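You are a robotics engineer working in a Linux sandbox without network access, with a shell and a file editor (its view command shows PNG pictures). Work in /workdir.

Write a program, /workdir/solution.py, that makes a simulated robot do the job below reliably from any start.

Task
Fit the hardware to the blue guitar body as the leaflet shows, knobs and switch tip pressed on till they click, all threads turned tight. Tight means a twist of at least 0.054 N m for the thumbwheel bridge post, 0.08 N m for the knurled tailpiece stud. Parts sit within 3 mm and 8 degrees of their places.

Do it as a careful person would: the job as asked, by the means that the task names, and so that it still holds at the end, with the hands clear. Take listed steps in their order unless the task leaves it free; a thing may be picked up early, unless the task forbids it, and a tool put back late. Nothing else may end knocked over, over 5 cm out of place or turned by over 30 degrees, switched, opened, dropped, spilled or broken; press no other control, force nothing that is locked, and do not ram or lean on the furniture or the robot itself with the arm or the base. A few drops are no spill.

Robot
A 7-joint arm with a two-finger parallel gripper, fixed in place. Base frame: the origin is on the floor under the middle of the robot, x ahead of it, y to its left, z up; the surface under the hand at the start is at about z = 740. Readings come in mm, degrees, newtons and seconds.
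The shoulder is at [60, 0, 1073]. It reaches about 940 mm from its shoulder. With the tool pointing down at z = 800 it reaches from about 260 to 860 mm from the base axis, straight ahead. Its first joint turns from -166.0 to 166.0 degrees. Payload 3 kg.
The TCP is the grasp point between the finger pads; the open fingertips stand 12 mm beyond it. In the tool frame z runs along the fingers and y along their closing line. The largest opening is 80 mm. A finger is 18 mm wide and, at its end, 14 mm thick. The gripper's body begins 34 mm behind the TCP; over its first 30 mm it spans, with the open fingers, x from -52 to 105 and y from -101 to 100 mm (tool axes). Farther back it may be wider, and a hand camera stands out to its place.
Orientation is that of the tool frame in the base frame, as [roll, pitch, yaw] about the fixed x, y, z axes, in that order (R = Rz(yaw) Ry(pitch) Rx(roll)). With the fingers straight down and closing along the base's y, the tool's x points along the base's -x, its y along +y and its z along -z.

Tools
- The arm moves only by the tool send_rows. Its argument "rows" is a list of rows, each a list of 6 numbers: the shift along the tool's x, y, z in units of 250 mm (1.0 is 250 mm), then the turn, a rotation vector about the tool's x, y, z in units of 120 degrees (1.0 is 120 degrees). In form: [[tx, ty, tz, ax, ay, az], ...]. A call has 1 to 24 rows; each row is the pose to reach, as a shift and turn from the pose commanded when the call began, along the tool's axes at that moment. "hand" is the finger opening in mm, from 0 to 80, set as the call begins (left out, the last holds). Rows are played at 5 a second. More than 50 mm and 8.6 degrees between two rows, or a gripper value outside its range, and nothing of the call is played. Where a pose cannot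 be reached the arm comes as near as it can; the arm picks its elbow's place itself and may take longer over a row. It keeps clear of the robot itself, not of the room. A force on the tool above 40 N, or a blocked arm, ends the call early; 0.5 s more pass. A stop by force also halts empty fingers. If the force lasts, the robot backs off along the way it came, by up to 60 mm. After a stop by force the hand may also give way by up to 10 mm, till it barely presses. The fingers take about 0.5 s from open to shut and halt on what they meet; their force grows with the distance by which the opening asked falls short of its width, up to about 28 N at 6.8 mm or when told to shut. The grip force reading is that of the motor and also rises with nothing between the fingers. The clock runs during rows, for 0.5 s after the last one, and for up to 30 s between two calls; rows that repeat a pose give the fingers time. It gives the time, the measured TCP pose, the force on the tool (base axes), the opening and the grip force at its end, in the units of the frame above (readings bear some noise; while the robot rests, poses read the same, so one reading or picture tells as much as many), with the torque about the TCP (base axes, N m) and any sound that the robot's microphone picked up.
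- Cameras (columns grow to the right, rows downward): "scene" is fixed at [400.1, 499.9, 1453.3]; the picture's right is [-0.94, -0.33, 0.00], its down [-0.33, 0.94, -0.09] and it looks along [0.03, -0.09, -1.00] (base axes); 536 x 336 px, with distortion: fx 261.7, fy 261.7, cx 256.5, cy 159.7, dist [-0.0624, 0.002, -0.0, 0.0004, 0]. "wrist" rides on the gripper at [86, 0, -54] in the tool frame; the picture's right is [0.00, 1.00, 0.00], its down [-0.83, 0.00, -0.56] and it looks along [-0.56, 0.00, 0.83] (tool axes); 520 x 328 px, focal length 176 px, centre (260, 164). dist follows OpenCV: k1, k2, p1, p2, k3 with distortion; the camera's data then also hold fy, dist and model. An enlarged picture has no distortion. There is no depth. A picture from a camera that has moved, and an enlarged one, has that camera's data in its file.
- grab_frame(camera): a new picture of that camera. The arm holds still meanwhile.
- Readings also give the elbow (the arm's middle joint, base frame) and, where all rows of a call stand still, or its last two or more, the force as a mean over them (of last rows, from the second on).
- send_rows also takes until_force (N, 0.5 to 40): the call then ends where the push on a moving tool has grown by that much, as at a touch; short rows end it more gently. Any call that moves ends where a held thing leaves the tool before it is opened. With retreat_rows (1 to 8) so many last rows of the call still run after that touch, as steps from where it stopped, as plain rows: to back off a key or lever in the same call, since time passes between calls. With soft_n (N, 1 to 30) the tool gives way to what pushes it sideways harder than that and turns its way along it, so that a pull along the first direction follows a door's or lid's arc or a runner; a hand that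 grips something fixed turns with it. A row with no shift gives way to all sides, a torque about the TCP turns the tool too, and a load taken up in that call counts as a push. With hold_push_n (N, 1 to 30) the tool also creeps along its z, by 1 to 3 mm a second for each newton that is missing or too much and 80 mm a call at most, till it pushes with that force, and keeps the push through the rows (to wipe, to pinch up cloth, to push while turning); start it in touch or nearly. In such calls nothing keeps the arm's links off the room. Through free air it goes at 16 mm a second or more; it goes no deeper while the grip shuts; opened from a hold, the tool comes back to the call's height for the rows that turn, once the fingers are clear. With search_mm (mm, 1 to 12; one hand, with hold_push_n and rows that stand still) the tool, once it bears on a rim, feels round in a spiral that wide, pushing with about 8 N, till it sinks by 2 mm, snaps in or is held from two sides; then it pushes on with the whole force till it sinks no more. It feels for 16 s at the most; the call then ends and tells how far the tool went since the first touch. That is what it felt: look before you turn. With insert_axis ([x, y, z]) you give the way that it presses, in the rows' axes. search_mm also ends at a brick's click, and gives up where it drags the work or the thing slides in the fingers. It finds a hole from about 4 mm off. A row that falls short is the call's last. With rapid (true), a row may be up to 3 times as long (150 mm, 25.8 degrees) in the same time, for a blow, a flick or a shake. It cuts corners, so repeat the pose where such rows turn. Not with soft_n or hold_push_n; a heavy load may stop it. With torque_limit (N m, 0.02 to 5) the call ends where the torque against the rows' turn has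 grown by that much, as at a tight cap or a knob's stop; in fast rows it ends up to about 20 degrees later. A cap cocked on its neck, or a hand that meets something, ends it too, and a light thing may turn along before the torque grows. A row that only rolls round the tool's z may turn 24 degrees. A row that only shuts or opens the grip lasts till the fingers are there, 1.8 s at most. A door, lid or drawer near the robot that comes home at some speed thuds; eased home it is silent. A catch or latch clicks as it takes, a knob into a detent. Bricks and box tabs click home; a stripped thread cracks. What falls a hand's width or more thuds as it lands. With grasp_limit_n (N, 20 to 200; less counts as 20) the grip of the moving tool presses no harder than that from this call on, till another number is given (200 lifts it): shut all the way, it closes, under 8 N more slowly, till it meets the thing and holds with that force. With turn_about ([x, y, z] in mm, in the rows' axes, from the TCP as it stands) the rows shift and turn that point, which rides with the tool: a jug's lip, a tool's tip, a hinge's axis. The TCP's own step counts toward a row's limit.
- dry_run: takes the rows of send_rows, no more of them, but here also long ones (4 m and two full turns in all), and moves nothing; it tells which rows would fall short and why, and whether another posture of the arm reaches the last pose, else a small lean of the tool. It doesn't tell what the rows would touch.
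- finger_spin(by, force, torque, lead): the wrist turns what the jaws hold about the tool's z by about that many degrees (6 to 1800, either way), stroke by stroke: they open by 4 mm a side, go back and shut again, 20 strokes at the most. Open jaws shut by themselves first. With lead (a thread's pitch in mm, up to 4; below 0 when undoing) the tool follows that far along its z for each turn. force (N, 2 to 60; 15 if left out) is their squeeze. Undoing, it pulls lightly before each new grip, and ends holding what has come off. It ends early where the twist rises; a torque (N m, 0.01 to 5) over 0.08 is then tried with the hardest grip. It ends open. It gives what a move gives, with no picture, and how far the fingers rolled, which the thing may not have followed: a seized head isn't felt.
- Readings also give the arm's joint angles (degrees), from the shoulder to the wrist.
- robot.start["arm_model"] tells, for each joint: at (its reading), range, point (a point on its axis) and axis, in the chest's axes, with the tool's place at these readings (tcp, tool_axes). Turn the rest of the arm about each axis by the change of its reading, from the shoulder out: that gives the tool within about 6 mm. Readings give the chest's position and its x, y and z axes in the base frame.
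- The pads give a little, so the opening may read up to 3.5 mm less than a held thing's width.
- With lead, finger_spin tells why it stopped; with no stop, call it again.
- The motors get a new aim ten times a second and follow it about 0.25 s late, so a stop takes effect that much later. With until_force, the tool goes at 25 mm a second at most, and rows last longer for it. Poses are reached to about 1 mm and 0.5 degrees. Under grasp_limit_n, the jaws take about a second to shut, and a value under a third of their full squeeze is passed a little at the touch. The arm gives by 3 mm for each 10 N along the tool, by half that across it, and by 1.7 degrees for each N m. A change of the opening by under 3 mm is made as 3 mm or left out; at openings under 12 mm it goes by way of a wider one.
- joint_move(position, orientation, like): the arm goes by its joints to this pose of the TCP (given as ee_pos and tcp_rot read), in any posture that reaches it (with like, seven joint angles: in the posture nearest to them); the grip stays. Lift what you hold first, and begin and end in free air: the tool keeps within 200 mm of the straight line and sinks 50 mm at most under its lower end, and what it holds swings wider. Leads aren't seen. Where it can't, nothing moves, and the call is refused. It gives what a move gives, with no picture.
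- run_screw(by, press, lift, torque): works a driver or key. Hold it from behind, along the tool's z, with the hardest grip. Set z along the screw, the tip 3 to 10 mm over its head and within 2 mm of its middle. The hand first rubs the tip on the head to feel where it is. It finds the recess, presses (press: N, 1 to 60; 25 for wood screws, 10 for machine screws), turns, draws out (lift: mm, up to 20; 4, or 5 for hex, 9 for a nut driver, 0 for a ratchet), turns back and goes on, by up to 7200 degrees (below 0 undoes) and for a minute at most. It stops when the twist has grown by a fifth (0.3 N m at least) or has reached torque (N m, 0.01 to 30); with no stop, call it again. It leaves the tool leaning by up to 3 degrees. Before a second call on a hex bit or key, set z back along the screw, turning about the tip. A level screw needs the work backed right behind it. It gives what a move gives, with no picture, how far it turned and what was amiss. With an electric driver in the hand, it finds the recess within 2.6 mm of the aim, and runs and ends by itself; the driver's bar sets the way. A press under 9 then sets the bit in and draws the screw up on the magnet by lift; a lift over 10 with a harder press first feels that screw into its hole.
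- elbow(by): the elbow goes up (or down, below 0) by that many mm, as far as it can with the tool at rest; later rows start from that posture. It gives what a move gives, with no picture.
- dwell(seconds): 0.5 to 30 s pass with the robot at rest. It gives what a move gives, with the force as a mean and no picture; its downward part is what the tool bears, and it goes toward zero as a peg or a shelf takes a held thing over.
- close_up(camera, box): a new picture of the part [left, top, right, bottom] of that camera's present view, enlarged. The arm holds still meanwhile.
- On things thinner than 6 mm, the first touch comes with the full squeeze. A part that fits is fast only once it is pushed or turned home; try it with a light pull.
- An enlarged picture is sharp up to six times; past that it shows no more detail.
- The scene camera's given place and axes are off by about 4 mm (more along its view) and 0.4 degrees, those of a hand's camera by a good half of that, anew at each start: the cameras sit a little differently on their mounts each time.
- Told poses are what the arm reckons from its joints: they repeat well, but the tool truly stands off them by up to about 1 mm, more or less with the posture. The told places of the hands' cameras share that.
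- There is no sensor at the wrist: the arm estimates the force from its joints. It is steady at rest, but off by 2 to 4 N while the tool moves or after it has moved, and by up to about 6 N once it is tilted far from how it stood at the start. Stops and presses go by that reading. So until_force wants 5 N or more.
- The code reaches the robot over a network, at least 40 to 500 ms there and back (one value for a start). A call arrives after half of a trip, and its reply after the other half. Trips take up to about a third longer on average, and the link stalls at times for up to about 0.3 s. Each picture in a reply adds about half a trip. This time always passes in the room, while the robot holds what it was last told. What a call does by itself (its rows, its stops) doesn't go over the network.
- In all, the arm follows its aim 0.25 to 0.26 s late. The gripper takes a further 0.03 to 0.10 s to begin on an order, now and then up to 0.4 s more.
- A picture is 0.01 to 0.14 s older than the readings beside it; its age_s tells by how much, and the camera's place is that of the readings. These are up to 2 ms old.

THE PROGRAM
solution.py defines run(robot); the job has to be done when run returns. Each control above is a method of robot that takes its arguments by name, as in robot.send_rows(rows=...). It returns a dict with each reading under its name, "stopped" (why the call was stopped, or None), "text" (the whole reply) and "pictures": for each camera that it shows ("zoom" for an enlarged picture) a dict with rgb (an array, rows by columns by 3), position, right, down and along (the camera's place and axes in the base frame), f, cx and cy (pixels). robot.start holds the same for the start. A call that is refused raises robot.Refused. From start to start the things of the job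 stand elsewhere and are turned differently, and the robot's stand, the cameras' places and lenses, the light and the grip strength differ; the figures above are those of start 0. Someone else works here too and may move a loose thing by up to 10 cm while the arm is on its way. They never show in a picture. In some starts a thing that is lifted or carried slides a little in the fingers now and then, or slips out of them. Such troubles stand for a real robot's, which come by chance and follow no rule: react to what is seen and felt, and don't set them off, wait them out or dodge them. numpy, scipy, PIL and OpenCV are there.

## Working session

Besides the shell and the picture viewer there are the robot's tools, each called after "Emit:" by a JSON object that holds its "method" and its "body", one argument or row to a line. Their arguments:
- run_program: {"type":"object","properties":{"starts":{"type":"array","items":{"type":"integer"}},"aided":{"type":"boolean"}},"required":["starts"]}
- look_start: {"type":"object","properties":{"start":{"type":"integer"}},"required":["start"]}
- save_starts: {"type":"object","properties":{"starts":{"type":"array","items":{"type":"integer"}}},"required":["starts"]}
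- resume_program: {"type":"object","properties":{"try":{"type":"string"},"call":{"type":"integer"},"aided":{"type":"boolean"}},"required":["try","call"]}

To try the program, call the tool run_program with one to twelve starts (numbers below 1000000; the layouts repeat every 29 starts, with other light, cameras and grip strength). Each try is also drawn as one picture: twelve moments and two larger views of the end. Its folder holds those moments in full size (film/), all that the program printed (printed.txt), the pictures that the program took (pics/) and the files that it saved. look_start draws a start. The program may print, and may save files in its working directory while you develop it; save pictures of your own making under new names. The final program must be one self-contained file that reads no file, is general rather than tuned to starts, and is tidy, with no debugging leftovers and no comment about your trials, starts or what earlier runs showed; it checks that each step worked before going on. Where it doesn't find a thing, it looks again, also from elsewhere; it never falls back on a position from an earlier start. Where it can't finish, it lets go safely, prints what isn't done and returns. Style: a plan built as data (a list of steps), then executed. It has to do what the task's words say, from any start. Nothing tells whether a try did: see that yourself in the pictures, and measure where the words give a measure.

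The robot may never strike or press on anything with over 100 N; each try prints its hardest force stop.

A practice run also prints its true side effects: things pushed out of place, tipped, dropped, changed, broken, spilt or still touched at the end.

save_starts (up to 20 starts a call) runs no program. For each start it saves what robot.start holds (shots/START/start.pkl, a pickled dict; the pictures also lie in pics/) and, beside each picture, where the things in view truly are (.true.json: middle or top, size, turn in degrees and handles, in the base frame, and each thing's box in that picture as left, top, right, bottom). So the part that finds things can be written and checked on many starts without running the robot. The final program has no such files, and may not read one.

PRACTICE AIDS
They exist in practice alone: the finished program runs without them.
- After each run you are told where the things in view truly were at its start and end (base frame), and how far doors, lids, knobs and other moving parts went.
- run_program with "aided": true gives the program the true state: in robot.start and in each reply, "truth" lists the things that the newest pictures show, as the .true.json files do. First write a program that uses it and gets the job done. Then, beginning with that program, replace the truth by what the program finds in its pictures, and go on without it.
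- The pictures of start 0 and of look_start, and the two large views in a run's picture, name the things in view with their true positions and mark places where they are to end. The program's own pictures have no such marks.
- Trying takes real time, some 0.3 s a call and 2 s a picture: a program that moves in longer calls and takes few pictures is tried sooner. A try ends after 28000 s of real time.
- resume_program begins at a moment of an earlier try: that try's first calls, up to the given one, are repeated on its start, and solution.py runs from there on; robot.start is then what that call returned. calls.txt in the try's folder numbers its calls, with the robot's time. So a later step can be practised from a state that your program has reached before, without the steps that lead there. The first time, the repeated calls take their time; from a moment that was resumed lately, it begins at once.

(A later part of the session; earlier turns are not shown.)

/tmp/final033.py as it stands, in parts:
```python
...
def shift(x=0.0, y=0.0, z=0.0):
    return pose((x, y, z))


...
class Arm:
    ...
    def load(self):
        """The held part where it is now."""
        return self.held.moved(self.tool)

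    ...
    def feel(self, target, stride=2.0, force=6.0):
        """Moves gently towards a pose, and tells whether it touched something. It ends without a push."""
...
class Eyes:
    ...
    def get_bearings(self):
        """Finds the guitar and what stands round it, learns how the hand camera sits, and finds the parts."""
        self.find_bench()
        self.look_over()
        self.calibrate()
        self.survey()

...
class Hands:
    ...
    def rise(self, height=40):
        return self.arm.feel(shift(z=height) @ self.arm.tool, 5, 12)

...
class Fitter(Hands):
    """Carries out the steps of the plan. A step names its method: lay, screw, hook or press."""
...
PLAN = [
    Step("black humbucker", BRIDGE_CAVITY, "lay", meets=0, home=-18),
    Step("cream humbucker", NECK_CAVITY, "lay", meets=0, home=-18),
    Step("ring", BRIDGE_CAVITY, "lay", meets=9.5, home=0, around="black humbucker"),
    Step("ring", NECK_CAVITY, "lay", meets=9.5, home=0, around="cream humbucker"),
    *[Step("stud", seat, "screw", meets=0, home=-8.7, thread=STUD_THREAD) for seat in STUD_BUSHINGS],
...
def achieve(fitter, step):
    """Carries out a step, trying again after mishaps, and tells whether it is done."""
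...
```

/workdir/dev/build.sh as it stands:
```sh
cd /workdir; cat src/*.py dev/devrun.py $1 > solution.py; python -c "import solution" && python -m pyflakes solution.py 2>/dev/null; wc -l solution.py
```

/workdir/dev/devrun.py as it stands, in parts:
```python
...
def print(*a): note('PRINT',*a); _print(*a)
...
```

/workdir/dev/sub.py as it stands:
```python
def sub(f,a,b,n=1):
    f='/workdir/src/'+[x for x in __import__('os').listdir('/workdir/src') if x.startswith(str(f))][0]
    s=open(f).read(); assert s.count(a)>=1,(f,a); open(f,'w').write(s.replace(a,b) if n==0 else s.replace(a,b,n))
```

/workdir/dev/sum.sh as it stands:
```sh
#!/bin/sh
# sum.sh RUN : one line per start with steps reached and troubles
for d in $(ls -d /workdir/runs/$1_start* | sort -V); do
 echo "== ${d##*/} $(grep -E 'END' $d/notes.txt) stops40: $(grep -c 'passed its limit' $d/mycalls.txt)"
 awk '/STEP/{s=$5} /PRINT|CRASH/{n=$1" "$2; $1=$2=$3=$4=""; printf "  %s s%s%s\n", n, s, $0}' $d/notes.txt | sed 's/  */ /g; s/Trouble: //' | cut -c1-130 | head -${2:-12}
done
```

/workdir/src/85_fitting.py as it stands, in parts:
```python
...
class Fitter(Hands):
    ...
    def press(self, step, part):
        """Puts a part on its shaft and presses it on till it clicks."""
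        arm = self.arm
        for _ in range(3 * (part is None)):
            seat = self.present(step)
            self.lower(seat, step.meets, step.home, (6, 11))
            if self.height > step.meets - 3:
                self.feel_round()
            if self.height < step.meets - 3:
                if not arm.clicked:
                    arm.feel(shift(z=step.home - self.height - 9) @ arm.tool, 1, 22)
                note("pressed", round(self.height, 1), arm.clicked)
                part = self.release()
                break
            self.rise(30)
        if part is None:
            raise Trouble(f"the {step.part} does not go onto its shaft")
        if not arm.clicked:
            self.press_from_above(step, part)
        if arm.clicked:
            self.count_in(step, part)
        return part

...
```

View /workdir/runs/034_start150/film.png

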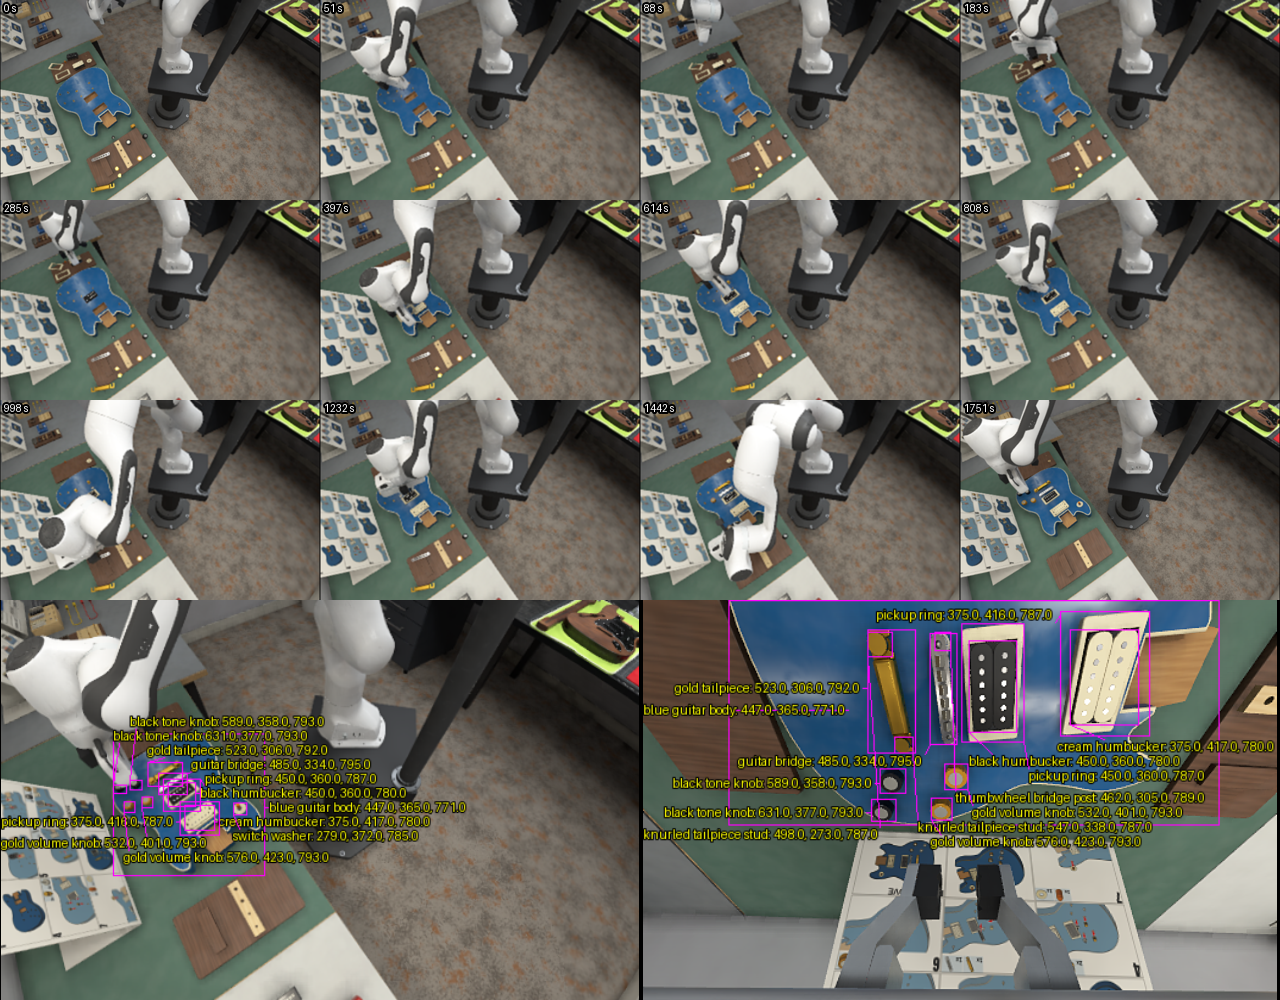

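Emit:
{"method": "run_program", "body": {
  "starts": [211,242,274,305,335,367,399,431]
}}

```text
start 211: the program ran to its end; ended at 1632 s after 991 calls; force stops 0; side effects: none; picture: runs/035_start211/film.png
truly, at the start (base frame, mm): blue guitar body middle [493.0, 426.0, 771.0], turned -47.0 degrees; cream humbucker middle [660.0, 213.0, 763.0], turned -67.0 degrees; pickup ring middle [754.0, 261.0, 752.0], turned -45.0 degrees; black humbucker middle [761.0, 147.0, 763.0], turned 63.0 degrees; pickup ring middle [871.0, 205.0, 751.0], turned 66.0 degrees; guitar bridge middle [213.0, 731.0, 754.0], turned 29.0 degrees; gold tailpiece middle [316.0, 752.0, 758.0], turned -16.0 degrees; switch washer middle [626.0, 124.0, 758.0], turned -45.0 degrees; thumbwheel bridge post middle [206.0, 624.0, 761.0], turned -55.0 degrees; thumbwheel bridge post middle [358.0, 704.0, 761.0], turned 175.0 degrees; knurled tailpiece stud middle [269.0, 670.0, 761.0], turned 137.0 degrees; gold volume knob middle [157.0, 686.0, 752.0], turned -126.0 degrees; black tone knob middle [125.0, 565.0, 752.0], turned 3.0 degrees; gold volume knob middle [94.0, 621.0, 751.0], turned 54.0 degrees; black tone knob middle [239.0, 585.0, 756.0], turned 36.0 degrees
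truly, at the end (base frame, mm): blue guitar body middle [493.0, 426.0, 771.0], turned -46.0 degrees; cream humbucker middle [557.0, 364.0, 780.0], turned -46.0 degrees; pickup ring middle [492.0, 432.0, 787.0], turned -47.0 degrees; black humbucker middle [492.0, 432.0, 780.0], turned 134.0 degrees; pickup ring middle [557.0, 363.0, 787.0], turned -46.0 degrees; guitar bridge middle [462.0, 463.0, 795.0], turned -46.0 degrees; gold tailpiece middle [429.0, 498.0, 792.0], turned -46.0 degrees; switch washer middle [658.0, 390.0, 785.0], turned -26.0 degrees; thumbwheel bridge post middle [489.0, 488.0, 789.0], turned 78.0 degrees; knurled tailpiece stud middle [459.0, 526.0, 787.0], turned -112.0 degrees; thumbwheel bridge post middle [435.0, 437.0, 789.0], turned -141.0 degrees; knurled tailpiece stud middle [399.0, 469.0, 787.0], turned -46.0 degrees; gold volume knob middle [357.0, 391.0, 793.0], turned -10.0 degrees; black tone knob middle [310.0, 446.0, 793.0], turned -69.0 degrees; gold volume knob middle [404.0, 405.0, 793.0], turned -6.0 degrees; black tone knob middle [354.0, 457.0, 793.0], turned 18.0 degrees
All the hardware is fitted.

start 242: the program ran to its end; ended at 1883 s after 988 calls; force stops 0; side effects: none; picture: runs/035_start242/film.png
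truly, at the start (base frame, mm): blue guitar body middle [359.0, -359.0, 771.0], turned -135.0 degrees; cream humbucker middle [-56.0, -535.0, 760.0], turned 138.0 degrees; pickup ring middle [199.0, -596.0, 752.0], turned 3.0 degrees; black humbucker middle [115.0, -642.0, 763.0], turned -141.0 degrees; pickup ring middle [144.0, -729.0, 750.0], turned -35.0 degrees; guitar bridge middle [610.0, -22.0, 753.0], turned 59.0 degrees; gold tailpiece middle [693.0, -111.0, 757.0], turned -49.0 degrees; switch washer middle [53.0, -484.0, 758.0], turned -135.0 degrees; thumbwheel bridge post middle [624.0, -253.0, 761.0], turned 98.0 degrees; knurled tailpiece stud middle [700.0, -202.0, 752.0], turned 161.0 degrees; thumbwheel bridge post middle [573.0, -143.0, 761.0], turned 117.0 degrees; knurled tailpiece stud middle [610.0, -217.0, 761.0], turned -42.0 degrees; gold volume knob middle [550.0, 28.0, 756.0], turned 46.0 degrees; black tone knob middle [528.0, -19.0, 756.0], turned 121.0 degrees; gold volume knob middle [481.0, -105.0, 756.0], turned -102.0 degrees; black tone knob middle [661.0, -97.0, 756.0], turned -164.0 degrees
truly, at the end (base frame, mm): blue guitar body middle [358.0, -358.0, 771.0], turned -135.0 degrees; cream humbucker middle [297.0, -423.0, 780.0], turned -135.0 degrees; pickup ring middle [363.0, -355.0, 787.0], turned 45.0 degrees; black humbucker middle [364.0, -355.0, 780.0], turned -135.0 degrees; pickup ring middle [297.0, -422.0, 787.0], turned 46.0 degrees; guitar bridge middle [394.0, -325.0, 795.0], turned 45.0 degrees; gold tailpiece middle [427.0, -291.0, 792.0], turned -135.0 degrees; switch washer middle [328.0, -522.0, 785.0], turned -112.0 degrees; thumbwheel bridge post middle [420.0, -351.0, 789.0], turned -149.0 degrees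; knurled tailpiece stud middle [456.0, -320.0, 787.0], turned -49.0 degrees; thumbwheel bridge post middle [367.0, -299.0, 789.0], turned -154.0 degrees; knurled tailpiece stud middle [398.0, -262.0, 787.0], turned 168.0 degrees; gold volume knob middle [318.0, -222.0, 793.0], turned -5.0 degrees; black tone knob middle [371.0, -174.0, 793.0], turned 89.0 degrees; gold volume knob middle [334.0, -269.0, 793.0], turned -139.0 degrees; black tone knob middle [384.0, -218.0, 793.0], turned -166.0 degrees
All the hardware is fitted.

start 274: the program ran to its end; ended at 2069 s after 1323 calls; force stops 2, the hardest at 40 N; side effects: none; picture: runs/035_start274/film.png
truly, at the start (base frame, mm): blue guitar body middle [337.0, 354.0, 771.0], turned -43.0 degrees; cream humbucker middle [549.0, -52.0, 760.0], turned 136.0 degrees; pickup ring middle [532.0, 153.0, 752.0], turned 125.0 degrees; black humbucker middle [606.0, 23.0, 763.0], turned 21.0 degrees; pickup ring middle [653.0, 195.0, 752.0], turned -65.0 degrees; guitar bridge middle [148.0, 568.0, 755.0], turned -142.0 degrees; gold tailpiece middle [144.0, 709.0, 755.0], turned -45.0 degrees; switch washer middle [479.0, 43.0, 758.0], turned -46.0 degrees; thumbwheel bridge post middle [200.0, 664.0, 761.0], turned -118.0 degrees; knurled tailpiece stud middle [64.0, 503.0, 761.0], turned -1.0 degrees; thumbwheel bridge post middle [203.0, 715.0, 747.0], turned 22.0 degrees; knurled tailpiece stud middle [116.0, 438.0, 752.0], turned 169.0 degrees; gold volume knob middle [-9.0, 535.0, 756.0], turned 0.0 degrees; black tone knob middle [68.0, 658.0, 753.0], turned 63.0 degrees; gold volume knob middle [239.0, 626.0, 756.0], turned 138.0 degrees; black tone knob middle [111.0, 496.0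, 756.0], turned -140.0 degrees
truly, at the end (base frame, mm): blue guitar body middle [336.0, 352.0, 771.0], turned -42.0 degrees; cream humbucker middle [404.0, 294.0, 780.0], turned 138.0 degrees; pickup ring middle [405.0, 294.0, 787.0], turned 138.0 degrees; black humbucker middle [333.0, 357.0, 780.0], turned 138.0 degrees; pickup ring middle [333.0, 357.0, 787.0], turned -42.0 degrees; guitar bridge middle [301.0, 386.0, 795.0], turned 138.0 degrees; gold tailpiece middle [267.0, 418.0, 792.0], turned -42.0 degrees; switch washer middle [502.0, 329.0, 785.0], turned -34.0 degrees; thumbwheel bridge post middle [326.0, 414.0, 789.0], turned 142.0 degrees; knurled tailpiece stud middle [293.0, 449.0, 787.0], turned 91.0 degrees; thumbwheel bridge post middle [277.0, 359.0, 789.0], turned 10.0 degrees; knurled tailpiece stud middle [238.0, 388.0, 787.0], turned -116.0 degrees; gold volume knob middle [202.0, 306.0, 793.0], turned -28.0 degrees; black tone knob middle [152.0, 357.0, 793.0], turned 130.0 degrees; gold volume knob middle [248.0, 324.0, 793.0], turned 131.0 degrees; black tone knob middle [195.0, 372.0, 793.0], turned -149.0 degrees
Trouble: the bridge slipped out of the fingers.
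The bridge is not where it was.
Trouble: the washer slipped out of the fingers.
The washer is not where it was.
Trouble: the fingers did not get a proper hold of the washer.
Trouble: the tip does not show under the fingers.
The tip is not where it was.
All the hardware is fitted.

start 305: the program ran to its end; ended at 2060 s after 1158 calls; force stops 2, the hardest at 40 N; side effects: none; picture: runs/035_start305/film.png
truly, at the start (base frame, mm): blue guitar body middle [326.0, 359.0, 771.0], turned 136.0 degrees; cream humbucker middle [511.0, 141.0, 761.0], turned 30.0 degrees; pickup ring middle [630.0, 209.0, 752.0], turned 140.0 degrees; black humbucker middle [515.0, -29.0, 763.0], turned 42.0 degrees; pickup ring middle [672.0, 121.0, 753.0], turned -49.0 degrees; guitar bridge middle [159.0, 598.0, 762.0], turned -65.0 degrees; gold tailpiece middle [69.0, 634.0, 755.0], turned -119.0 degrees; switch washer middle [487.0, 48.0, 758.0], turned -49.0 degrees; thumbwheel bridge post middle [-5.0, 573.0, 761.0], turned -50.0 degrees; knurled tailpiece stud middle [106.0, 556.0, 761.0], turned -45.0 degrees; thumbwheel bridge post middle [241.0, 646.0, 761.0], turned 64.0 degrees; knurled tailpiece stud middle [6.0, 441.0, 752.0], turned 148.0 degrees; gold volume knob middle [6.0, 522.0, 756.0], turned -45.0 degrees; black tone knob middle [-37.0, 540.0, 756.0], turned 179.0 degrees; gold volume knob middle [302.0, 734.0, 747.0], turned 17.0 degrees; black tone knob middle [97.0, 490.0, 756.0], turned -25.0 degrees
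truly, at the end (base frame, mm): blue guitar body middle [322.0, 357.0, 771.0], turned 135.0 degrees; cream humbucker middle [257.0, 418.0, 780.0], turned -45.0 degrees; pickup ring middle [325.0, 352.0, 787.0], turned 135.0 degrees; black humbucker middle [324.0, 352.0, 780.0], turned 135.0 degrees; pickup ring middle [258.0, 418.0, 787.0], turned -45.0 degrees; guitar bridge middle [355.0, 322.0, 795.0], turned -45.0 degrees; gold tailpiece middle [388.0, 288.0, 792.0], turned 135.0 degrees; switch washer middle [157.0, 388.0, 785.0], turned 25.0 degrees; thumbwheel bridge post middle [328.0, 295.0, 789.0], turned -4.0 degrees; knurled tailpiece stud middle [417.0, 317.0, 787.0], turned -20.0 degrees; thumbwheel bridge post middle [381.0, 348.0, 789.0], turned -119.0 degrees; knurled tailpiece stud middle [360.0, 259.0, 787.0], turned -76.0 degrees; gold volume knob middle [411.0, 381.0, 793.0], turned -99.0 degrees; black tone knob middle [462.0, 331.0, 793.0], turned 125.0 degrees; gold volume knob middle [457.0, 397.0, 793.0], turned -14.0 degrees; black tone knob middle [506.0, 343.0, 793.0], turned -75.0 degrees
Trouble: the fingers met something on their way to the stud.
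All the hardware is fitted.

start 335: the program ran to its end; ended at 1720 s after 1079 calls; force stops 0; side effects: none; picture: runs/035_start335/film.png
truly, at the start (base frame, mm): blue guitar body middle [323.0, -324.0, 771.0], turned -135.0 degrees; cream humbucker middle [104.0, -491.0, 763.0], turned 90.0 degrees; pickup ring middle [166.0, -610.0, 752.0], turned 50.0 degrees; black humbucker middle [14.0, -609.0, 761.0], turned 94.0 degrees; pickup ring middle [117.0, -678.0, 751.0], turned -117.0 degrees; guitar bridge middle [535.0, -124.0, 763.0], turned 23.0 degrees; gold tailpiece middle [630.0, -64.0, 759.0], turned 158.0 degrees; switch washer middle [18.0, -449.0, 758.0], turned -135.0 degrees; thumbwheel bridge post middle [448.0, 1.0, 761.0], turned 55.0 degrees; knurled tailpiece stud middle [623.0, -220.0, 747.0], turned -130.0 degrees; thumbwheel bridge post middle [697.0, -98.0, 749.0], turned 139.0 degrees; knurled tailpiece stud middle [658.0, -172.0, 752.0], turned 44.0 degrees; gold volume knob middle [486.0, 30.0, 756.0], turned -135.0 degrees; black tone knob middle [416.0, -47.0, 756.0], turned -60.0 degrees; gold volume knob middle [554.0, 25.0, 756.0], turned -13.0 degrees; black tone knob middle [470.0, -77.0, 756.0], turned -73.0 degrees
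truly, at the end (base frame, mm): blue guitar body middle [324.0, -322.0, 771.0], turned -135.0 degrees; cream humbucker middle [263.0, -386.0, 780.0], turned -135.0 degrees; pickup ring middle [329.0, -321.0, 787.0], turned 45.0 degrees; black humbucker middle [329.0, -320.0, 780.0], turned -135.0 degrees; pickup ring middle [262.0, -386.0, 787.0], turned -136.0 degrees; guitar bridge middle [360.0, -290.0, 795.0], turned 45.0 degrees; gold tailpiece middle [394.0, -256.0, 792.0], turned -135.0 degrees; switch washer middle [292.0, -487.0, 785.0], turned -111.0 degrees; thumbwheel bridge post middle [386.0, -316.0, 789.0], turned 58.0 degrees; knurled tailpiece stud middle [364.0, -227.0, 787.0], turned 135.0 degrees; thumbwheel bridge post middle [333.0, -264.0, 789.0], turned -70.0 degrees; knurled tailpiece stud middle [422.0, -285.0, 787.0], turned 95.0 degrees; gold volume knob middle [284.0, -187.0, 793.0], turned -161.0 degrees; black tone knob middle [338.0, -139.0, 793.0], turned -139.0 degrees; gold volume knob middle [300.0, -234.0, 793.0], turned -60.0 degrees; black tone knob middle [351.0, -183.0, 793.0], turned -94.0 degrees
Trouble: the fingers did not get a proper hold of the gold knob.
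The gold knob is not where it was.
All the hardware is fitted.

start 367: the program ran to its end; ended at 1829 s after 1088 calls; force stops 0; side effects: none; picture: runs/035_start367/film.png
truly, at the start (base frame, mm): blue guitar body middle [391.0, 396.0, 771.0], turned -43.0 degrees; cream humbucker middle [567.0, 144.0, 763.0], turned -45.0 degrees; pickup ring middle [664.0, 248.0, 752.0], turned 125.0 degrees; black humbucker middle [633.0, 73.0, 763.0], turned -133.0 degrees; pickup ring middle [742.0, 182.0, 752.0], turned 166.0 degrees; guitar bridge middle [258.0, 676.0, 758.0], turned 100.0 degrees; gold tailpiece middle [103.0, 474.0, 755.0], turned -46.0 degrees; switch washer middle [520.0, 88.0, 758.0], turned -45.0 degrees; thumbwheel bridge post middle [94.0, 694.0, 749.0], turned 148.0 degrees; knurled tailpiece stud middle [221.0, 614.0, 761.0], turned 110.0 degrees; thumbwheel bridge post middle [196.0, 529.0, 747.0], turned 26.0 degrees; knurled tailpiece stud middle [154.0, 725.0, 761.0], turned -57.0 degrees; gold volume knob middle [6.0, 580.0, 756.0], turned -114.0 degrees; black tone knob middle [148.0, 653.0, 756.0], turned -74.0 degrees; gold volume knob middle [61.0, 624.0, 756.0], turned -78.0 degrees; black tone knob middle [74.0, 524.0, 756.0], turned -54.0 degrees
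truly, at the end (base frame, mm): blue guitar body middle [390.0, 396.0, 771.0], turned -43.0 degrees; cream humbucker middle [457.0, 337.0, 780.0], turned -43.0 degrees; pickup ring middle [457.0, 337.0, 787.0], turned 138.0 degrees; black humbucker middle [387.0, 402.0, 780.0], turned -43.0 degrees; pickup ring middle [387.0, 402.0, 787.0], turned 137.0 degrees; guitar bridge middle [357.0, 431.0, 795.0], turned 137.0 degrees; gold tailpiece middle [322.0, 463.0, 792.0], turned -43.0 degrees; switch washer middle [557.0, 370.0, 785.0], turned -20.0 degrees; thumbwheel bridge post middle [382.0, 458.0, 789.0], turned -60.0 degrees; knurled tailpiece stud middle [350.0, 493.0, 787.0], turned 12.0 degrees; thumbwheel bridge post middle [331.0, 404.0, 789.0], turned -53.0 degrees; knurled tailpiece stud middle [294.0, 434.0, 787.0], turned 82.0 degrees; switch tip middle [556.0, 370.0, 803.0], turned 59.0 degrees; bridge parts board middle [144.0, 617.0, 748.0], turned -45.0 degrees; hardware leaflet middle [691.0, 565.0, 873.0], turned -55.0 degrees; guitar slide box middle [2.0, 773.0, 755.0], turned 45.0 degrees
Trouble: the bridge slipped out of the fingers.
The bridge is not where it was.
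All the hardware is fitted.

start 399: the program ran to its end; ended at 2107 s after 1077 calls; force stops 0; side effects: none; picture: runs/035_start399/film.png
truly, at the start (base frame, mm): blue guitar body middle [422.0, 338.0, 771.0], turned -45.0 degrees; cream humbucker middle [550.0, 69.0, 763.0], turned -44.0 degrees; pickup ring middle [641.0, 138.0, 752.0], turned -177.0 degrees; black humbucker middle [602.0, 19.0, 763.0], turned -44.0 degrees; pickup ring middle [747.0, 103.0, 749.0], turned -26.0 degrees; guitar bridge middle [232.0, 634.0, 758.0], turned -47.0 degrees; gold tailpiece middle [157.0, 527.0, 762.0], turned 135.0 degrees; switch washer middle [504.0, 12.0, 758.0], turned -44.0 degrees; thumbwheel bridge post middle [6.0, 502.0, 761.0], turned -159.0 degrees; knurled tailpiece stud middle [152.0, 457.0, 761.0], turned 56.0 degrees; thumbwheel bridge post middle [260.0, 582.0, 761.0], turned -87.0 degrees; knurled tailpiece stud middle [136.0, 425.0, 752.0], turned -54.0 degrees; gold volume knob middle [288.0, 614.0, 752.0], turned -13.0 degrees; black tone knob middle [99.0, 407.0, 756.0], turned -141.0 degrees; gold volume knob middle [54.0, 526.0, 756.0], turned -19.0 degrees; black tone knob middle [165.0, 665.0, 756.0], turned -125.0 degrees
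truly, at the end (base frame, mm): blue guitar body middle [422.0, 337.0, 771.0], turned -45.0 degrees; cream humbucker middle [486.0, 276.0, 780.0], turned -45.0 degrees; pickup ring middle [420.0, 343.0, 787.0], turned 135.0 degrees; black humbucker middle [420.0, 343.0, 780.0], turned -45.0 degrees; pickup ring middle [486.0, 276.0, 787.0], turned 135.0 degrees; guitar bridge middle [389.0, 373.0, 795.0], turned -45.0 degrees; gold tailpiece middle [356.0, 407.0, 792.0], turned -45.0 degrees; switch washer middle [586.0, 305.0, 785.0], turned -6.0 degrees; thumbwheel bridge post middle [363.0, 347.0, 789.0], turned 63.0 degrees; knurled tailpiece stud middle [327.0, 378.0, 787.0], turned 84.0 degrees; thumbwheel bridge post middle [416.0, 399.0, 789.0], turned 41.0 degrees; knurled tailpiece stud middle [385.0, 436.0, 787.0], turned -49.0 degrees; gold volume knob middle [333.0, 314.0, 793.0], turned -56.0 degrees; switch tip middle [587.0, 305.0, 801.0], turned 140.0 degrees; bridge parts board middle [144.0, 547.0, 748.0], turned -45.0 degrees; hardware leaflet middle [660.0, 534.0, 873.0], turned -41.0 degrees
Trouble: the ring has turned in the fingers.
Trouble: the ring slipped out of the fingers.
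The ring is not where it was.
Trouble: the black knob does not show under the fingers.
The black knob is not where it was.
All the hardware is fitted.

start 431: the program ran to its end; ended at 1658 s after 1009 calls; force stops 0; side effects: none; picture: runs/035_start431/film.png
truly, at the start (base frame, mm): blue guitar body middle [470.0, 332.0, 771.0], turned -45.0 degrees; cream humbucker middle [638.0, 74.0, 763.0], turned -45.0 degrees; pickup ring middle [716.0, 186.0, 752.0], turned 105.0 degrees; black humbucker middle [682.0, 16.0, 763.0], turned 172.0 degrees; pickup ring middle [813.0, 84.0, 752.0], turned 47.0 degrees; guitar bridge middle [212.0, 572.0, 763.0], turned -38.0 degrees; gold tailpiece middle [290.0, 647.0, 757.0], turned -49.0 degrees; switch washer middle [590.0, 18.0, 758.0], turned -45.0 degrees; thumbwheel bridge post middle [181.0, 601.0, 761.0], turned 174.0 degrees; knurled tailpiece stud middle [145.0, 549.0, 761.0], turned -173.0 degrees; gold volume knob middle [223.0, 440.0, 753.0], turned -46.0 degrees; black tone knob middle [247.0, 662.0, 756.0], turned 132.0 degrees; gold volume knob middle [190.0, 401.0, 752.0], turned -141.0 degrees; black tone knob middle [132.0, 479.0, 756.0], turned -61.0 degrees; pickup parts board middle [688.0, 73.0, 750.0], turned -45.0 degrees
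truly, at the end (base frame, mm): blue guitar body middle [468.0, 331.0, 771.0], turned -44.0 degrees; cream humbucker middle [534.0, 271.0, 780.0], turned -44.0 degrees; pickup ring middle [467.0, 338.0, 787.0], turned 135.0 degrees; black humbucker middle [467.0, 337.0, 780.0], turned -44.0 degrees; pickup ring middle [535.0, 271.0, 787.0], turned -45.0 degrees; guitar bridge middle [435.0, 367.0, 795.0], turned -44.0 degrees; gold tailpiece middle [402.0, 400.0, 792.0], turned -44.0 degrees; switch washer middle [634.0, 301.0, 785.0], turned -35.0 degrees; thumbwheel bridge post middle [462.0, 393.0, 789.0], turned 151.0 degrees; knurled tailpiece stud middle [373.0, 371.0, 787.0], turned -158.0 degrees; thumbwheel bridge post middle [410.0, 340.0, 789.0], turned 160.0 degrees; knurled tailpiece stud middle [430.0, 430.0, 787.0], turned -97.0 degrees; black tone knob middle [285.0, 344.0, 793.0], turned 107.0 degrees; switch tip middle [634.0, 302.0, 801.0], turned -42.0 degrees; bridge parts board middle [214.0, 547.0, 748.0], turned -45.0 degrees; hardware leaflet middle [724.0, 515.0, 873.0], turned -42.0 degrees
Trouble: the ring has turned in the fingers.
Trouble: the ring slipped out of the fingers.
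The ring is not where it was.
All the hardware is fitted.
```

```bash
cd /workdir; sh dev/sum.sh 035 0; cat dev/stops.sh; sh dev/stops.sh 035 | cut -c1-260; grep -H "confirm tip\|top pressed" runs/035_start*/notes.txt | cut -c6-100;  grep -h -i "heard" runs/035_start*/notes.txt | sed 's/^[^h]*heard//' | sort | uniq -c
```

```text
== 035_start211 #991 p160 t1632 END cpu 152 rss 356 stops40: 0
== 035_start242 #988 p160 t1883 END cpu 184 rss 327 stops40: 0
== 035_start274 #1323 p219 t2069 END cpu 197 rss 375 stops40: 2
== 035_start305 #1158 p178 t2060 END cpu 192 rss 319 stops40: 2
== 035_start335 #1079 p176 t1720 END cpu 174 rss 337 stops40: 0
== 035_start367 #1088 p176 t1829 END cpu 184 rss 370 stops40: 0
== 035_start399 #1077 p182 t2107 END cpu 170 rss 357 stops40: 0
== 035_start431 #1009 p166 t1658 END cpu 157 rss 330 stops40: 0
#!/bin/sh
# stops.sh RUN : context of each 40 N stop
for d in /workdir/runs/$1_start*; do for n in $(grep -n "passed its limit" $d/mycalls.txt | cut -d: -f1); do echo "== ${d##*/}"; sed -n "$((n-2)),$((n))p" $d/mycalls.txt | sed -E 's/cpu[0-9.]+ //; s/send_rows //; s/stopped in (row [0-9]+).*/\1/' | cut -c1-170; awk -v n=$n '{k=substr($1,2)+0; if (k>n-12 && k<n+3) print}' $d/notes.txt | cut -c1-140; done; done
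== 035_start274
#1081 t1747.0 close_up {} [493.8, 59.7, 805.4] [-179.8, -0.2, -142.3] F[2.6, 0.4, -1.2] w47.9 q[7, 15, 0, 148, -1, 17, -29]  
#1082 t1748.0 {'rows': 1} [494.5, 59.7, 792.2] [-179.9, -0.2, -142.3] F[1.2, 1.5, -3.2] w47.9 q[7, 17, 0, 148, -1, 15, -29]  
#1083 t1751.5 {'rows': 14, 'until_force': 6} [494.1, 59.3, 761.1] [180.0, 0.1, -142.7] F[1.8, 0.9, -1.7] w47.9 q[7, 23, 1, 147, -1, 10, -29]  row 14
#1076 p170 t1741 inspect washer ([494.1 59 749.8] 0 [0.72 0.8 1.44])
#1076 p170 t1741 pick washer 0 w 33.8 (0 0 0.8) 47.8 cost 4.6 tool [-0 0 -1] held [0 0 -1] [0 -0 11.6] park None
#1081 p171 t1747 glance [-0.2 0.3 0] 154 165
#1084 p171 t1752 at close_on < pick < fetch < carry_out < _carry2
#1084 p171 t1752 PRINT Trouble: the fingers did not get a proper hold of the washer.
== 035_start274
#1082 t1748.0 {'rows': 1} [494.5, 59.7, 792.2] [-179.9, -0.2, -142.3] F[1.2, 1.5, -3.2] w47.9 q[7, 17, 0, 148, -1, 15, -29]  
#1083 t1751.5 {'rows': 14, 'until_force': 6} [494.1, 59.3, 761.1] [180.0, 0.1, -142.7] F[1.8, 0.9, -1.7] w47.9 q[7, 23, 1, 147, -1, 10, -29]  row 14
#1084 t1752.2 {'rows': 1, 'hand': 0.0} [494.1, 59.2, 761.1] [179.9, 0.1, -142.6] F[0.9, 1.3, 0.1] w47.9 q[7, 23, 1, 147, -1, 10, -29]  row 1
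#1076 p170 t1741 inspect washer ([494.1 59 749.8] 0 [0.72 0.8 1.44])
#1076 p170 t1741 pick washer 0 w 33.8 (0 0 0.8) 47.8 cost 4.6 tool [-0 0 -1] held [0 0 -1] [0 -0 11.6] park None
#1081 p171 t1747 glance [-0.2 0.3 0] 154 165
#1084 p171 t1752 at close_on < pick < fetch < carry_out < _carry2
#1084 p171 t1752 PRINT Trouble: the fingers did not get a proper hold of the washer.
== 035_start305
#374 t643.3 {'rows': 7, 'hand': 20.8} [364.8, 260.5, 798.8] [179.9, -0.4, -73.9] F[-0.8, 0.2, 0.6] w20.5 q[38, 13, 2, 155, -4, 13, -63]  
#375 t644.6 {'rows': 3, 'hand': 20.8} [364.8, 260.4, 798.8] [179.9, -0.3, -84.2] F[0.5, 0.3, -0.3] w20.5 q[40, 13, 0, 155, -2, 13, -54]  
#376 t645.5 finger_spin {'by': 20, 'force': 60, 'torque': 0.092, 'lead': 1.25} [362.5, 260.1, 798.7] [179.8, -0.5, -84.0] F[0.4, -1.4, -0.8] w13.4 q[40, 12, 1, 155, -2, 1
#376 p66 t646 twist the force on the tool passed its limit at 40 N (the readings are from after the stop); the commanded pose is now the mea
== 035_start305
#376 t645.5 finger_spin {'by': 20, 'force': 60, 'torque': 0.092, 'lead': 1.25} [362.5, 260.1, 798.7] [179.8, -0.5, -84.0] F[0.4, -1.4, -0.8] w13.4 q[40, 12, 1, 155, -2, 1
#377 t646.6 {'rows': 2, 'hand': 20.8} [364.5, 260.5, 798.7] [179.9, 0.0, -74.0] F[-0.5, 1.4, 0.0] w20.5 q[37, 13, 3, 155, -3, 12, -63]  
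#378 t647.7 {'rows': 7, 'hand': 0.0} [361.6, 259.6, 798.7] [179.8, 0.0, -74.1] F[0.4, -0.2, -0.7] w13.1 q[37, 12, 3, 155, -3, 12, -63]  row 1
#376 p66 t646 twist the force on the tool passed its limit at 40 N (the readings are from after the stop); the commanded pose is now the mea
035_start211/notes.txt:#963 p152 t1602 confirm tip [0.1 0.1 -0.9] [-0.6 1 0] 118 159
035_start242/notes.txt:#960 p152 t1845 confirm tip [-0.1 -0.2 1.2] [0.1 -1.4 0] 129 159
035_start274/notes.txt:#1211 p196 t1924 confirm tip [-0.7 1.1 -5.9] [0.4 -0.9 -0] 25 142
035_start274/notes.txt:#1295 p211 t2038 confirm tip [-0.1 0 1] [-0.6 -0.1 -0] 128 157
035_start305/notes.txt:#1130 p170 t2027 confirm tip [0.1 -0 -0.1] [0.7 0.4 -0] 110 158
035_start335/notes.txt:#1051 p168 t1691 confirm tip [-0 -0.1 -0.8] [0.2 1.1 0] 128 159
035_start367/notes.txt:#1060 p168 t1795 confirm tip [0 -0.2 0.6] [0.5 -0.2 -0] 122 158
035_start399/notes.txt:#1048 p174 t2063 confirm tip [-0.1 0.1 -0.8] [0.1 2 0] 124 157
035_start431/notes.txt:#980 p158 t1625 confirm tip [0 0 -1] [-0 0.8 -0] 122 159
     40  snap
```

```bash
cd /workdir; for s in 242 367 211; do echo == $s; awk '/STEP 15/,/confirm tip/' runs/035_start$s/notes.txt | grep "lowered\|pressed\|heard\|grip\|confirm\|pick" | cut -c1-150; done; n=$(awk '/STEP 15/,/confirm tip/' runs/035_start242/notes.txt | grep heard | cut -d' ' -f1 | tr -d '#'); sed -n "$((n-2)),$((n+3))p" runs/035_start242/mycalls.txt | cut -c1-220; grep -h "confirm .* knob" runs/035_start*/notes.txt | awk '{print $9}' | tr -d ']' | sort -n | uniq -c | tr '\n' ' '; awk '/STEP 4/,/STEP 6/' runs/035_start305/notes.txt | grep -v "inspect\|glance" | cut -c1-120 | head -60
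```

```text
== 242
#928 p146 t1797 pick tip 0 w 10 (0 0 12) 24 cost 0.9 tool [-0 0 -1] held [0 0 -1] [0 -0 22.4] park None
#946 p149 t1825 grip [-0.1 -0.1 -0] [-0 0.4 0] (0.48 0.47)
#951 p150 t1834 heard snap
#951 p150 t1834 lowered [-0.6 -0.2] 10.6
#951 p150 t1834 pressed 10.6 True
#960 p152 t1845 confirm tip [-0.1 -0.2 1.2] [0.1 -1.4 0] 129 159
== 367
#1028 p162 t1755 pick tip 0 w 10 (0 0 9) 24 cost 0 tool [-0 0 -1] held [0 0 -1] [0 -0 15] park None
#1046 p165 t1778 grip [0.2 -0 0.1] [0 0.7 -0] (0.82 0.82)
#1051 p166 t1785 heard snap
#1051 p166 t1785 lowered [-0.5 -0.4] 10.1
#1051 p166 t1785 pressed 10.1 True
#1060 p168 t1795 confirm tip [0 -0.2 0.6] [0.5 -0.2 -0] 122 158
== 211
#929 p146 t1559 pick tip 0 w 10 (0 0 12) 24 cost 0.9 tool [-0 0 -1] held [0 0 -1] [0 -0 22.4] park None
#947 p149 t1581 grip [-0.4 0 -0] [0 0 -0] (0.82 0.8)
#952 p150 t1588 lowered [0.6 -0.2] 13.1
#953 p150 t1592 heard snap
#954 p150 t1592 pressed 9.1 True
#963 p152 t1602 confirm tip [0.1 0.1 -0.9] [-0.6 1 0] 118 159
#949 t1829.0 cpu0.3 send_rows {'rows': 3, 'until_force': 9} [327.3, -523.1, 827.6] [179.9, 0.5, 75.4] F[-3.1, 0.2, 0.4] w8.7 q[-64, 28, 1, 119, -1, 32, 42]  
#950 t1831.4 cpu0.0 send_rows {'rows': 12, 'until_force': 6} [327.9, -523.4, 821.7] [179.9, 0.4, 75.4] F[-2.2, 0.0, 2.8] w8.7 q[-64, 29, 1, 119, -1, 32, 42]  stopped in row 8: the force on the tool changed by as much as 
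#951 t1833.9 cpu0.0 send_rows {'rows': 8, 'until_force': 11} [328.1, -523.5, 816.1] [179.9, 0.4, 75.9] F[-1.2, -2.0, -3.5] w8.7 q[-63, 30, 1, 119, -1, 31, 42] snap stopped in row 8: the force on the tool changed by as mu
#952 t1835.5 cpu0.0 send_rows {'rows': 1, 'hand': 16.0} [328.1, -523.6, 816.2] [179.9, 0.4, 75.9] F[-2.0, -0.5, 0.6] w16.0 q[-63, 30, 0, 119, -1, 31, 42]  
#953 t1837.9 cpu0.0 send_rows {'rows': 8, 'until_force': 12} [328.0, -523.1, 858.1] [179.9, 0.5, 75.9] F[-2.2, -1.4, 0.4] w16.0 q[-63, 24, 0, 120, -1, 36, 42]  
#954 t1839.0 cpu0.1 send_rows {'rows': 1} [327.9, -522.5, 882.1] [180.0, 0.4, 75.9] F[-1.9, -2.7, -1.7] w16.0 q[-63, 22, 0, 120, 0, 38, 42]  
      1 -0.6       1 -0.1       1 -0       1 0       1 0.1       3 0.2       3 0.3       8 0.4       6 0.6       2 0.7       2 0.8       1 0.9       2 1       1 1.1       1 6 #230 p52 t359 STEP 4 stud rss 309
#237 p54 t366 pick stud 180 w 14.8 (0 0 15) 28.8 cost 0.9 tool [-0.26 0 -0.97] held [0.26 0 0.97] [-3.2 -0 -8.2] park 12
#255 p56 t397 grip [0.1 0.3 0] [0 0.2 -0] (0.7 0.7)
#268 p58 t414 pick stud 90 w 14.8 (0 0 20.4) 28.8 cost 0.2 tool [-0.39 -0 -0.92] held [0.92 0 -0.38] [-18.6 -0 15.8] par
#286 p60 t445 grip [-0.3 0.3 0] [0 1 0] (0.84 0.85)
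#300 p62 t464 pick stud 0 w 14.8 (0 0 20.4) 28.8 cost 0 tool [-0 0 -1] held [0 0 -1] [0 -0 24] park None
#318 p65 t492 grip [0.2 0.2 0.1] [0 -0 -0] (0.79 0.79)
#320 p66 t494 register [-0.09 -0.91 -0.41] 148 219
#323 p66 t498 lowered [-0.1 -0.3] -0.3
#327 p66 t510 pull 0 (1 1.4 -6.8)
#337 p66 t534 stroke [-96 40.8 18.1] (-1.5 -1.8 -0.2) 13.8
#339 p66 t543 stroke [-96.2 40.8 17.8] (-0.3 0.3 -1.3) 14
#341 p66 t553 stroke [-96.4 41.1 18] (2.5 -2.2 -0.1) 13.7
#344 p66 t562 stroke [-96.6 40.8 18.5] (0.7 -0.7 0.6) 13.1
#347 p66 t572 stroke [-95.9 41.3 17.6] (-4.6 -0.4 0.7) 13.4
#349 p66 t581 stroke [-95.7 41 18.3] (-4.5 1 0.2) 13.6
#352 p66 t590 stroke [-97.1 41.4 18.4] (-1.6 -0.2 -1.5) 13.6
#355 p66 t600 stroke [-96.5 41.3 18.6] (-0.1 0.3 -0.1) 13.6
#358 p66 t610 stroke [-96.7 41.3 19] (2.2 -1.8 0.5) 13.6
#361 p66 t619 stroke [-97.1 41.4 18.5] (-1.4 -2.7 -0.8) 13.6
#376 p66 t646 twist the force on the tool passed its limit at 40 N (the readings are from after the stop); the commanded
#388 p66 t670 stroke [-96.8 43.7 18.8] (-4.7 -6 1.9) 13.6
#391 p66 t679 stroke [-97.1 43.7 17.8] (-4.1 -6.2 1.6) 13.6
#401 p66 t696 at reach_down < tighten < screw < carry_out < _carry2
#401 p66 t696 PRINT Trouble: the fingers met something on their way to the stud.
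#411 p68 t708 measured [321 355.4 784.4] [963 1419]
#411 p68 t708 STEP 4 stud rss 315
#417 p68 t726 stroke [-95.9 39.8 18.9] (-1.4 1.3 1.5) 13.6
#419 p68 t734 stroke [-96.6 39.8 19] (2.2 4.4 1) 13.6
#434 p68 t772 twist the twist at the wrist rose to the torque asked for 0
#445 p70 t786 register [0.47 0.24 -0.74] 191 256
#445 p70 t786 confirm stud [0 0.1 0.4] [-0.3 -0.6 0] 183 259
#445 p70 t786 STEP 5 stud rss 315
#453 p72 t796 pick stud 0 w 14.8 (0 0 20.4) 28.8 cost 0 tool [0 0 -1] held [0 0 -1] [0 -0 24] park None
#471 p75 t825 grip [0.1 0.1 -0.1] [0 0.1 0] (0.83 0.83)
#473 p76 t826 register [-0.29 -0.99 0.06] 179 265
#476 p76 t831 lowered [-0.5 -0.1] -1
#480 p76 t843 pull 0 (0.1 1.3 -10.6)
#490 p76 t866 stroke [-95.4 -40.4 18] (-6.5 -2.1 0) 13.8
#493 p76 t876 stroke [-96 -40.4 17.7] (-3.1 0.3 0.8) 14
#495 p76 t885 stroke [-95.6 -40.3 18.4] (-3.4 1.7 -0.1) 13.6
#498 p76 t895 stroke [-95.4 -40.3 17.8] (-0.4 0.4 0) 13.4
#501 p76 t906 stroke [-96.2 -40.6 17.2] (-0.4 -0.1 -0.6) 13
#503 p76 t914 stroke [-95.9 -40.3 17.8] (-4.1 -2.5 1.1) 13.8
#505 p76 t923 stroke [-96.6 -40.2 18.3] (-1.6 -3.4 -0.1) 13.6
#507 p76 t932 stroke [-96.7 -40.3 18.8] (0.6 -0.8 -0.7) 13.6
#509 p76 t940 stroke [-96.6 -40.2 18.8] (-1.9 -3 1.4) 13.6
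#511 p76 t949 stroke [-96.2 -40.2 18.4] (-1.1 -1.3 0) 13.6
#526 p76 t985 twist the twist at the wrist rose to the torque asked for 1
#537 p78 t998 register [0.07 2.08 0.22] 615 939
#537 p78 t998 confirm stud [0.2 -0.3 0.4] [-0.9 -0.6 0] 189 259
#537 p78 t998 STEP 6 post rss 315
```

```bash
cd /workdir; sed -n "362,381p" runs/035_start305/mycalls.txt | sed -E 's/cpu[0-9.]+ //; s/send_rows //' | cut -c1-190; python - <<'EOF'
import pickle
D=pickle.load(open('/workdir/runs/035_start305/log.pkl','rb')); print(D['start']['arm_model']['range'])
EOF
```

```text
#362 t620.1 {'rows': 1, 'hand': 22.8} [365.3, 260.1, 801.8] [-179.9, -0.3, 124.8] F[0.4, 0.6, -1.2] w22.6 q[97, 20, -47, 152, 47, 21, 61]  
#363 t621.8 {'rows': 5, 'until_force': 12} [365.3, 259.9, 825.8] [-179.8, -0.3, 124.9] F[-0.5, -0.6, -1.5] w22.6 q[106, 16, -58, 153, 39, 22, 68]  
#364 t623.4 {'rows': 1} [364.7, 260.4, 842.2] [-179.8, -0.3, 124.9] F[-0.5, -1.2, -0.7] w22.6 q[113, 13, -66, 154, 31, 24, 73]  
#365 t625.2 joint_move {} [356.7, 253.2, 841.6] [-178.2, -2.8, 178.3] F[-0.2, -0.2, -1.6] w22.6 q[88, 5, -46, 156, 10, 24, 35]  
#366 t627.3 joint_move {} [356.0, 255.6, 841.8] [178.2, -2.6, -127.8] F[0.0, -1.1, 0.6] w22.6 q[66, 4, -24, 156, 7, 24, -17]  
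#367 t629.3 joint_move {} [364.5, 259.9, 841.8] [-179.9, 0.0, -74.0] F[-0.4, 1.3, 0.5] w22.6 q[41, 4, -1, 156, 0, 20, -66]  
#368 t630.2 {'rows': 1} [363.6, 260.8, 826.9] [-179.9, 0.0, -74.1] F[0.6, -0.4, -0.5] w22.6 q[41, 7, 0, 156, 0, 17, -65]  
#369 t631.1 {'rows': 1, 'hand': 20.8} [364.1, 260.1, 827.0] [179.9, 0.3, -74.6] F[-0.5, 0.3, -0.4] w19.6 q[41, 7, 0, 156, 1, 17, -66]  
#370 t634.2 {'rows': 12, 'until_force': 7} [364.5, 260.4, 798.5] [179.5, 0.0, -74.0] F[0.0, -0.7, 1.2] w19.6 q[40, 13, 0, 155, 1, 13, -66]  
#371 t636.5 {'rows': 7, 'hand': 0.0} [364.3, 260.7, 798.9] [180.0, -0.1, -113.8] F[1.5, -0.4, -0.1] w13.4 q[49, 13, -7, 155, 7, 13, -30]  
#372 t638.7 {'rows': 7, 'hand': 20.8} [364.6, 260.7, 798.8] [-180.0, -0.3, -73.9] F[0.0, -0.5, 0.7] w20.5 q[39, 13, 1, 155, -2, 13, -64]  
#373 t641.0 {'rows': 7, 'hand': 0.0} [363.8, 260.4, 798.8] [179.9, -0.2, -113.6] F[-1.1, -2.8, 0.9] w13.4 q[47, 13, -5, 155, 5, 13, -30]  
#374 t643.3 {'rows': 7, 'hand': 20.8} [364.8, 260.5, 798.8] [179.9, -0.4, -73.9] F[-0.8, 0.2, 0.6] w20.5 q[38, 13, 2, 155, -4, 13, -63]  
#375 t644.6 {'rows': 3, 'hand': 20.8} [364.8, 260.4, 798.8] [179.9, -0.3, -84.2] F[0.5, 0.3, -0.3] w20.5 q[40, 13, 0, 155, -2, 13, -54]  
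#376 t645.5 finger_spin {'by': 20, 'force': 60, 'torque': 0.092, 'lead': 1.25} [362.5, 260.1, 798.7] [179.8, -0.5, -84.0] F[0.4, -1.4, -0.8] w13.4 q[40, 12, 1, 155, -2, 13, -54]  the force o
#377 t646.6 {'rows': 2, 'hand': 20.8} [364.5, 260.5, 798.7] [179.9, 0.0, -74.0] F[-0.5, 1.4, 0.0] w20.5 q[37, 13, 3, 155, -3, 12, -63]  
#378 t647.7 {'rows': 7, 'hand': 0.0} [361.6, 259.6, 798.7] [179.8, 0.0, -74.1] F[0.4, -0.2, -0.7] w13.1 q[37, 12, 3, 155, -3, 12, -63]  stopped in row 1: the force on the tool passed its lim
#379 t649.5 {'rows': 6, 'hand': 0.0} [361.8, 259.4, 798.8] [179.9, -0.2, -113.5] F[-0.2, -0.6, -0.7] w13.4 q[45, 12, -4, 155, 3, 12, -28]  
#380 t650.6 {'rows': 1, 'hand': 20.8} [361.8, 259.4, 798.8] [180.0, -0.2, -114.0] F[1.1, -0.9, -0.1] w20.4 q[45, 12, -4, 155, 3, 12, -28]  
#381 t652.5 {'rows': 6, 'until_force': 12} [361.9, 259.6, 828.3] [180.0, -0.2, -114.0] F[-0.7, -0.5, -0.3] w20.4 q[46, 7, -4, 156, 2, 18, -26]  
[[-164.0, 164.0], [-99.0, 99.0], [-164.0, 164.0], [6.0, 174.0], [-164.0, 164.0], [-33.0, 179.0], [-209.0, 119.0]]
```

```bash
cd /workdir; cat > /tmp/p5.py <<'EOF'
exec(open('/workdir/dev/sub.py').read())
sub(85,'''                if not arm.clicked:
                    arm.feel(shift(z=step.home - self.height - 9) @ arm.tool, 1, 22)
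''','''                arm.feel(shift(z=step.home - self.height - 9) @ arm.tool, 1, 22)
''')
EOF
python /tmp/p5.py; cat > dev/exp12.py <<'EOF'


# ---- experiment: only the pressed parts ----
def _run(robot):
    F=Fitter(robot); F.eyes.get_bearings()
    for s in [*PLAN[-2:], *PLAN[-6:-2]]: achieve(F,s)
    F.rise(80)
EOF
sh dev/build.sh dev/exp12.py
```

```text
2719 solution.py
```

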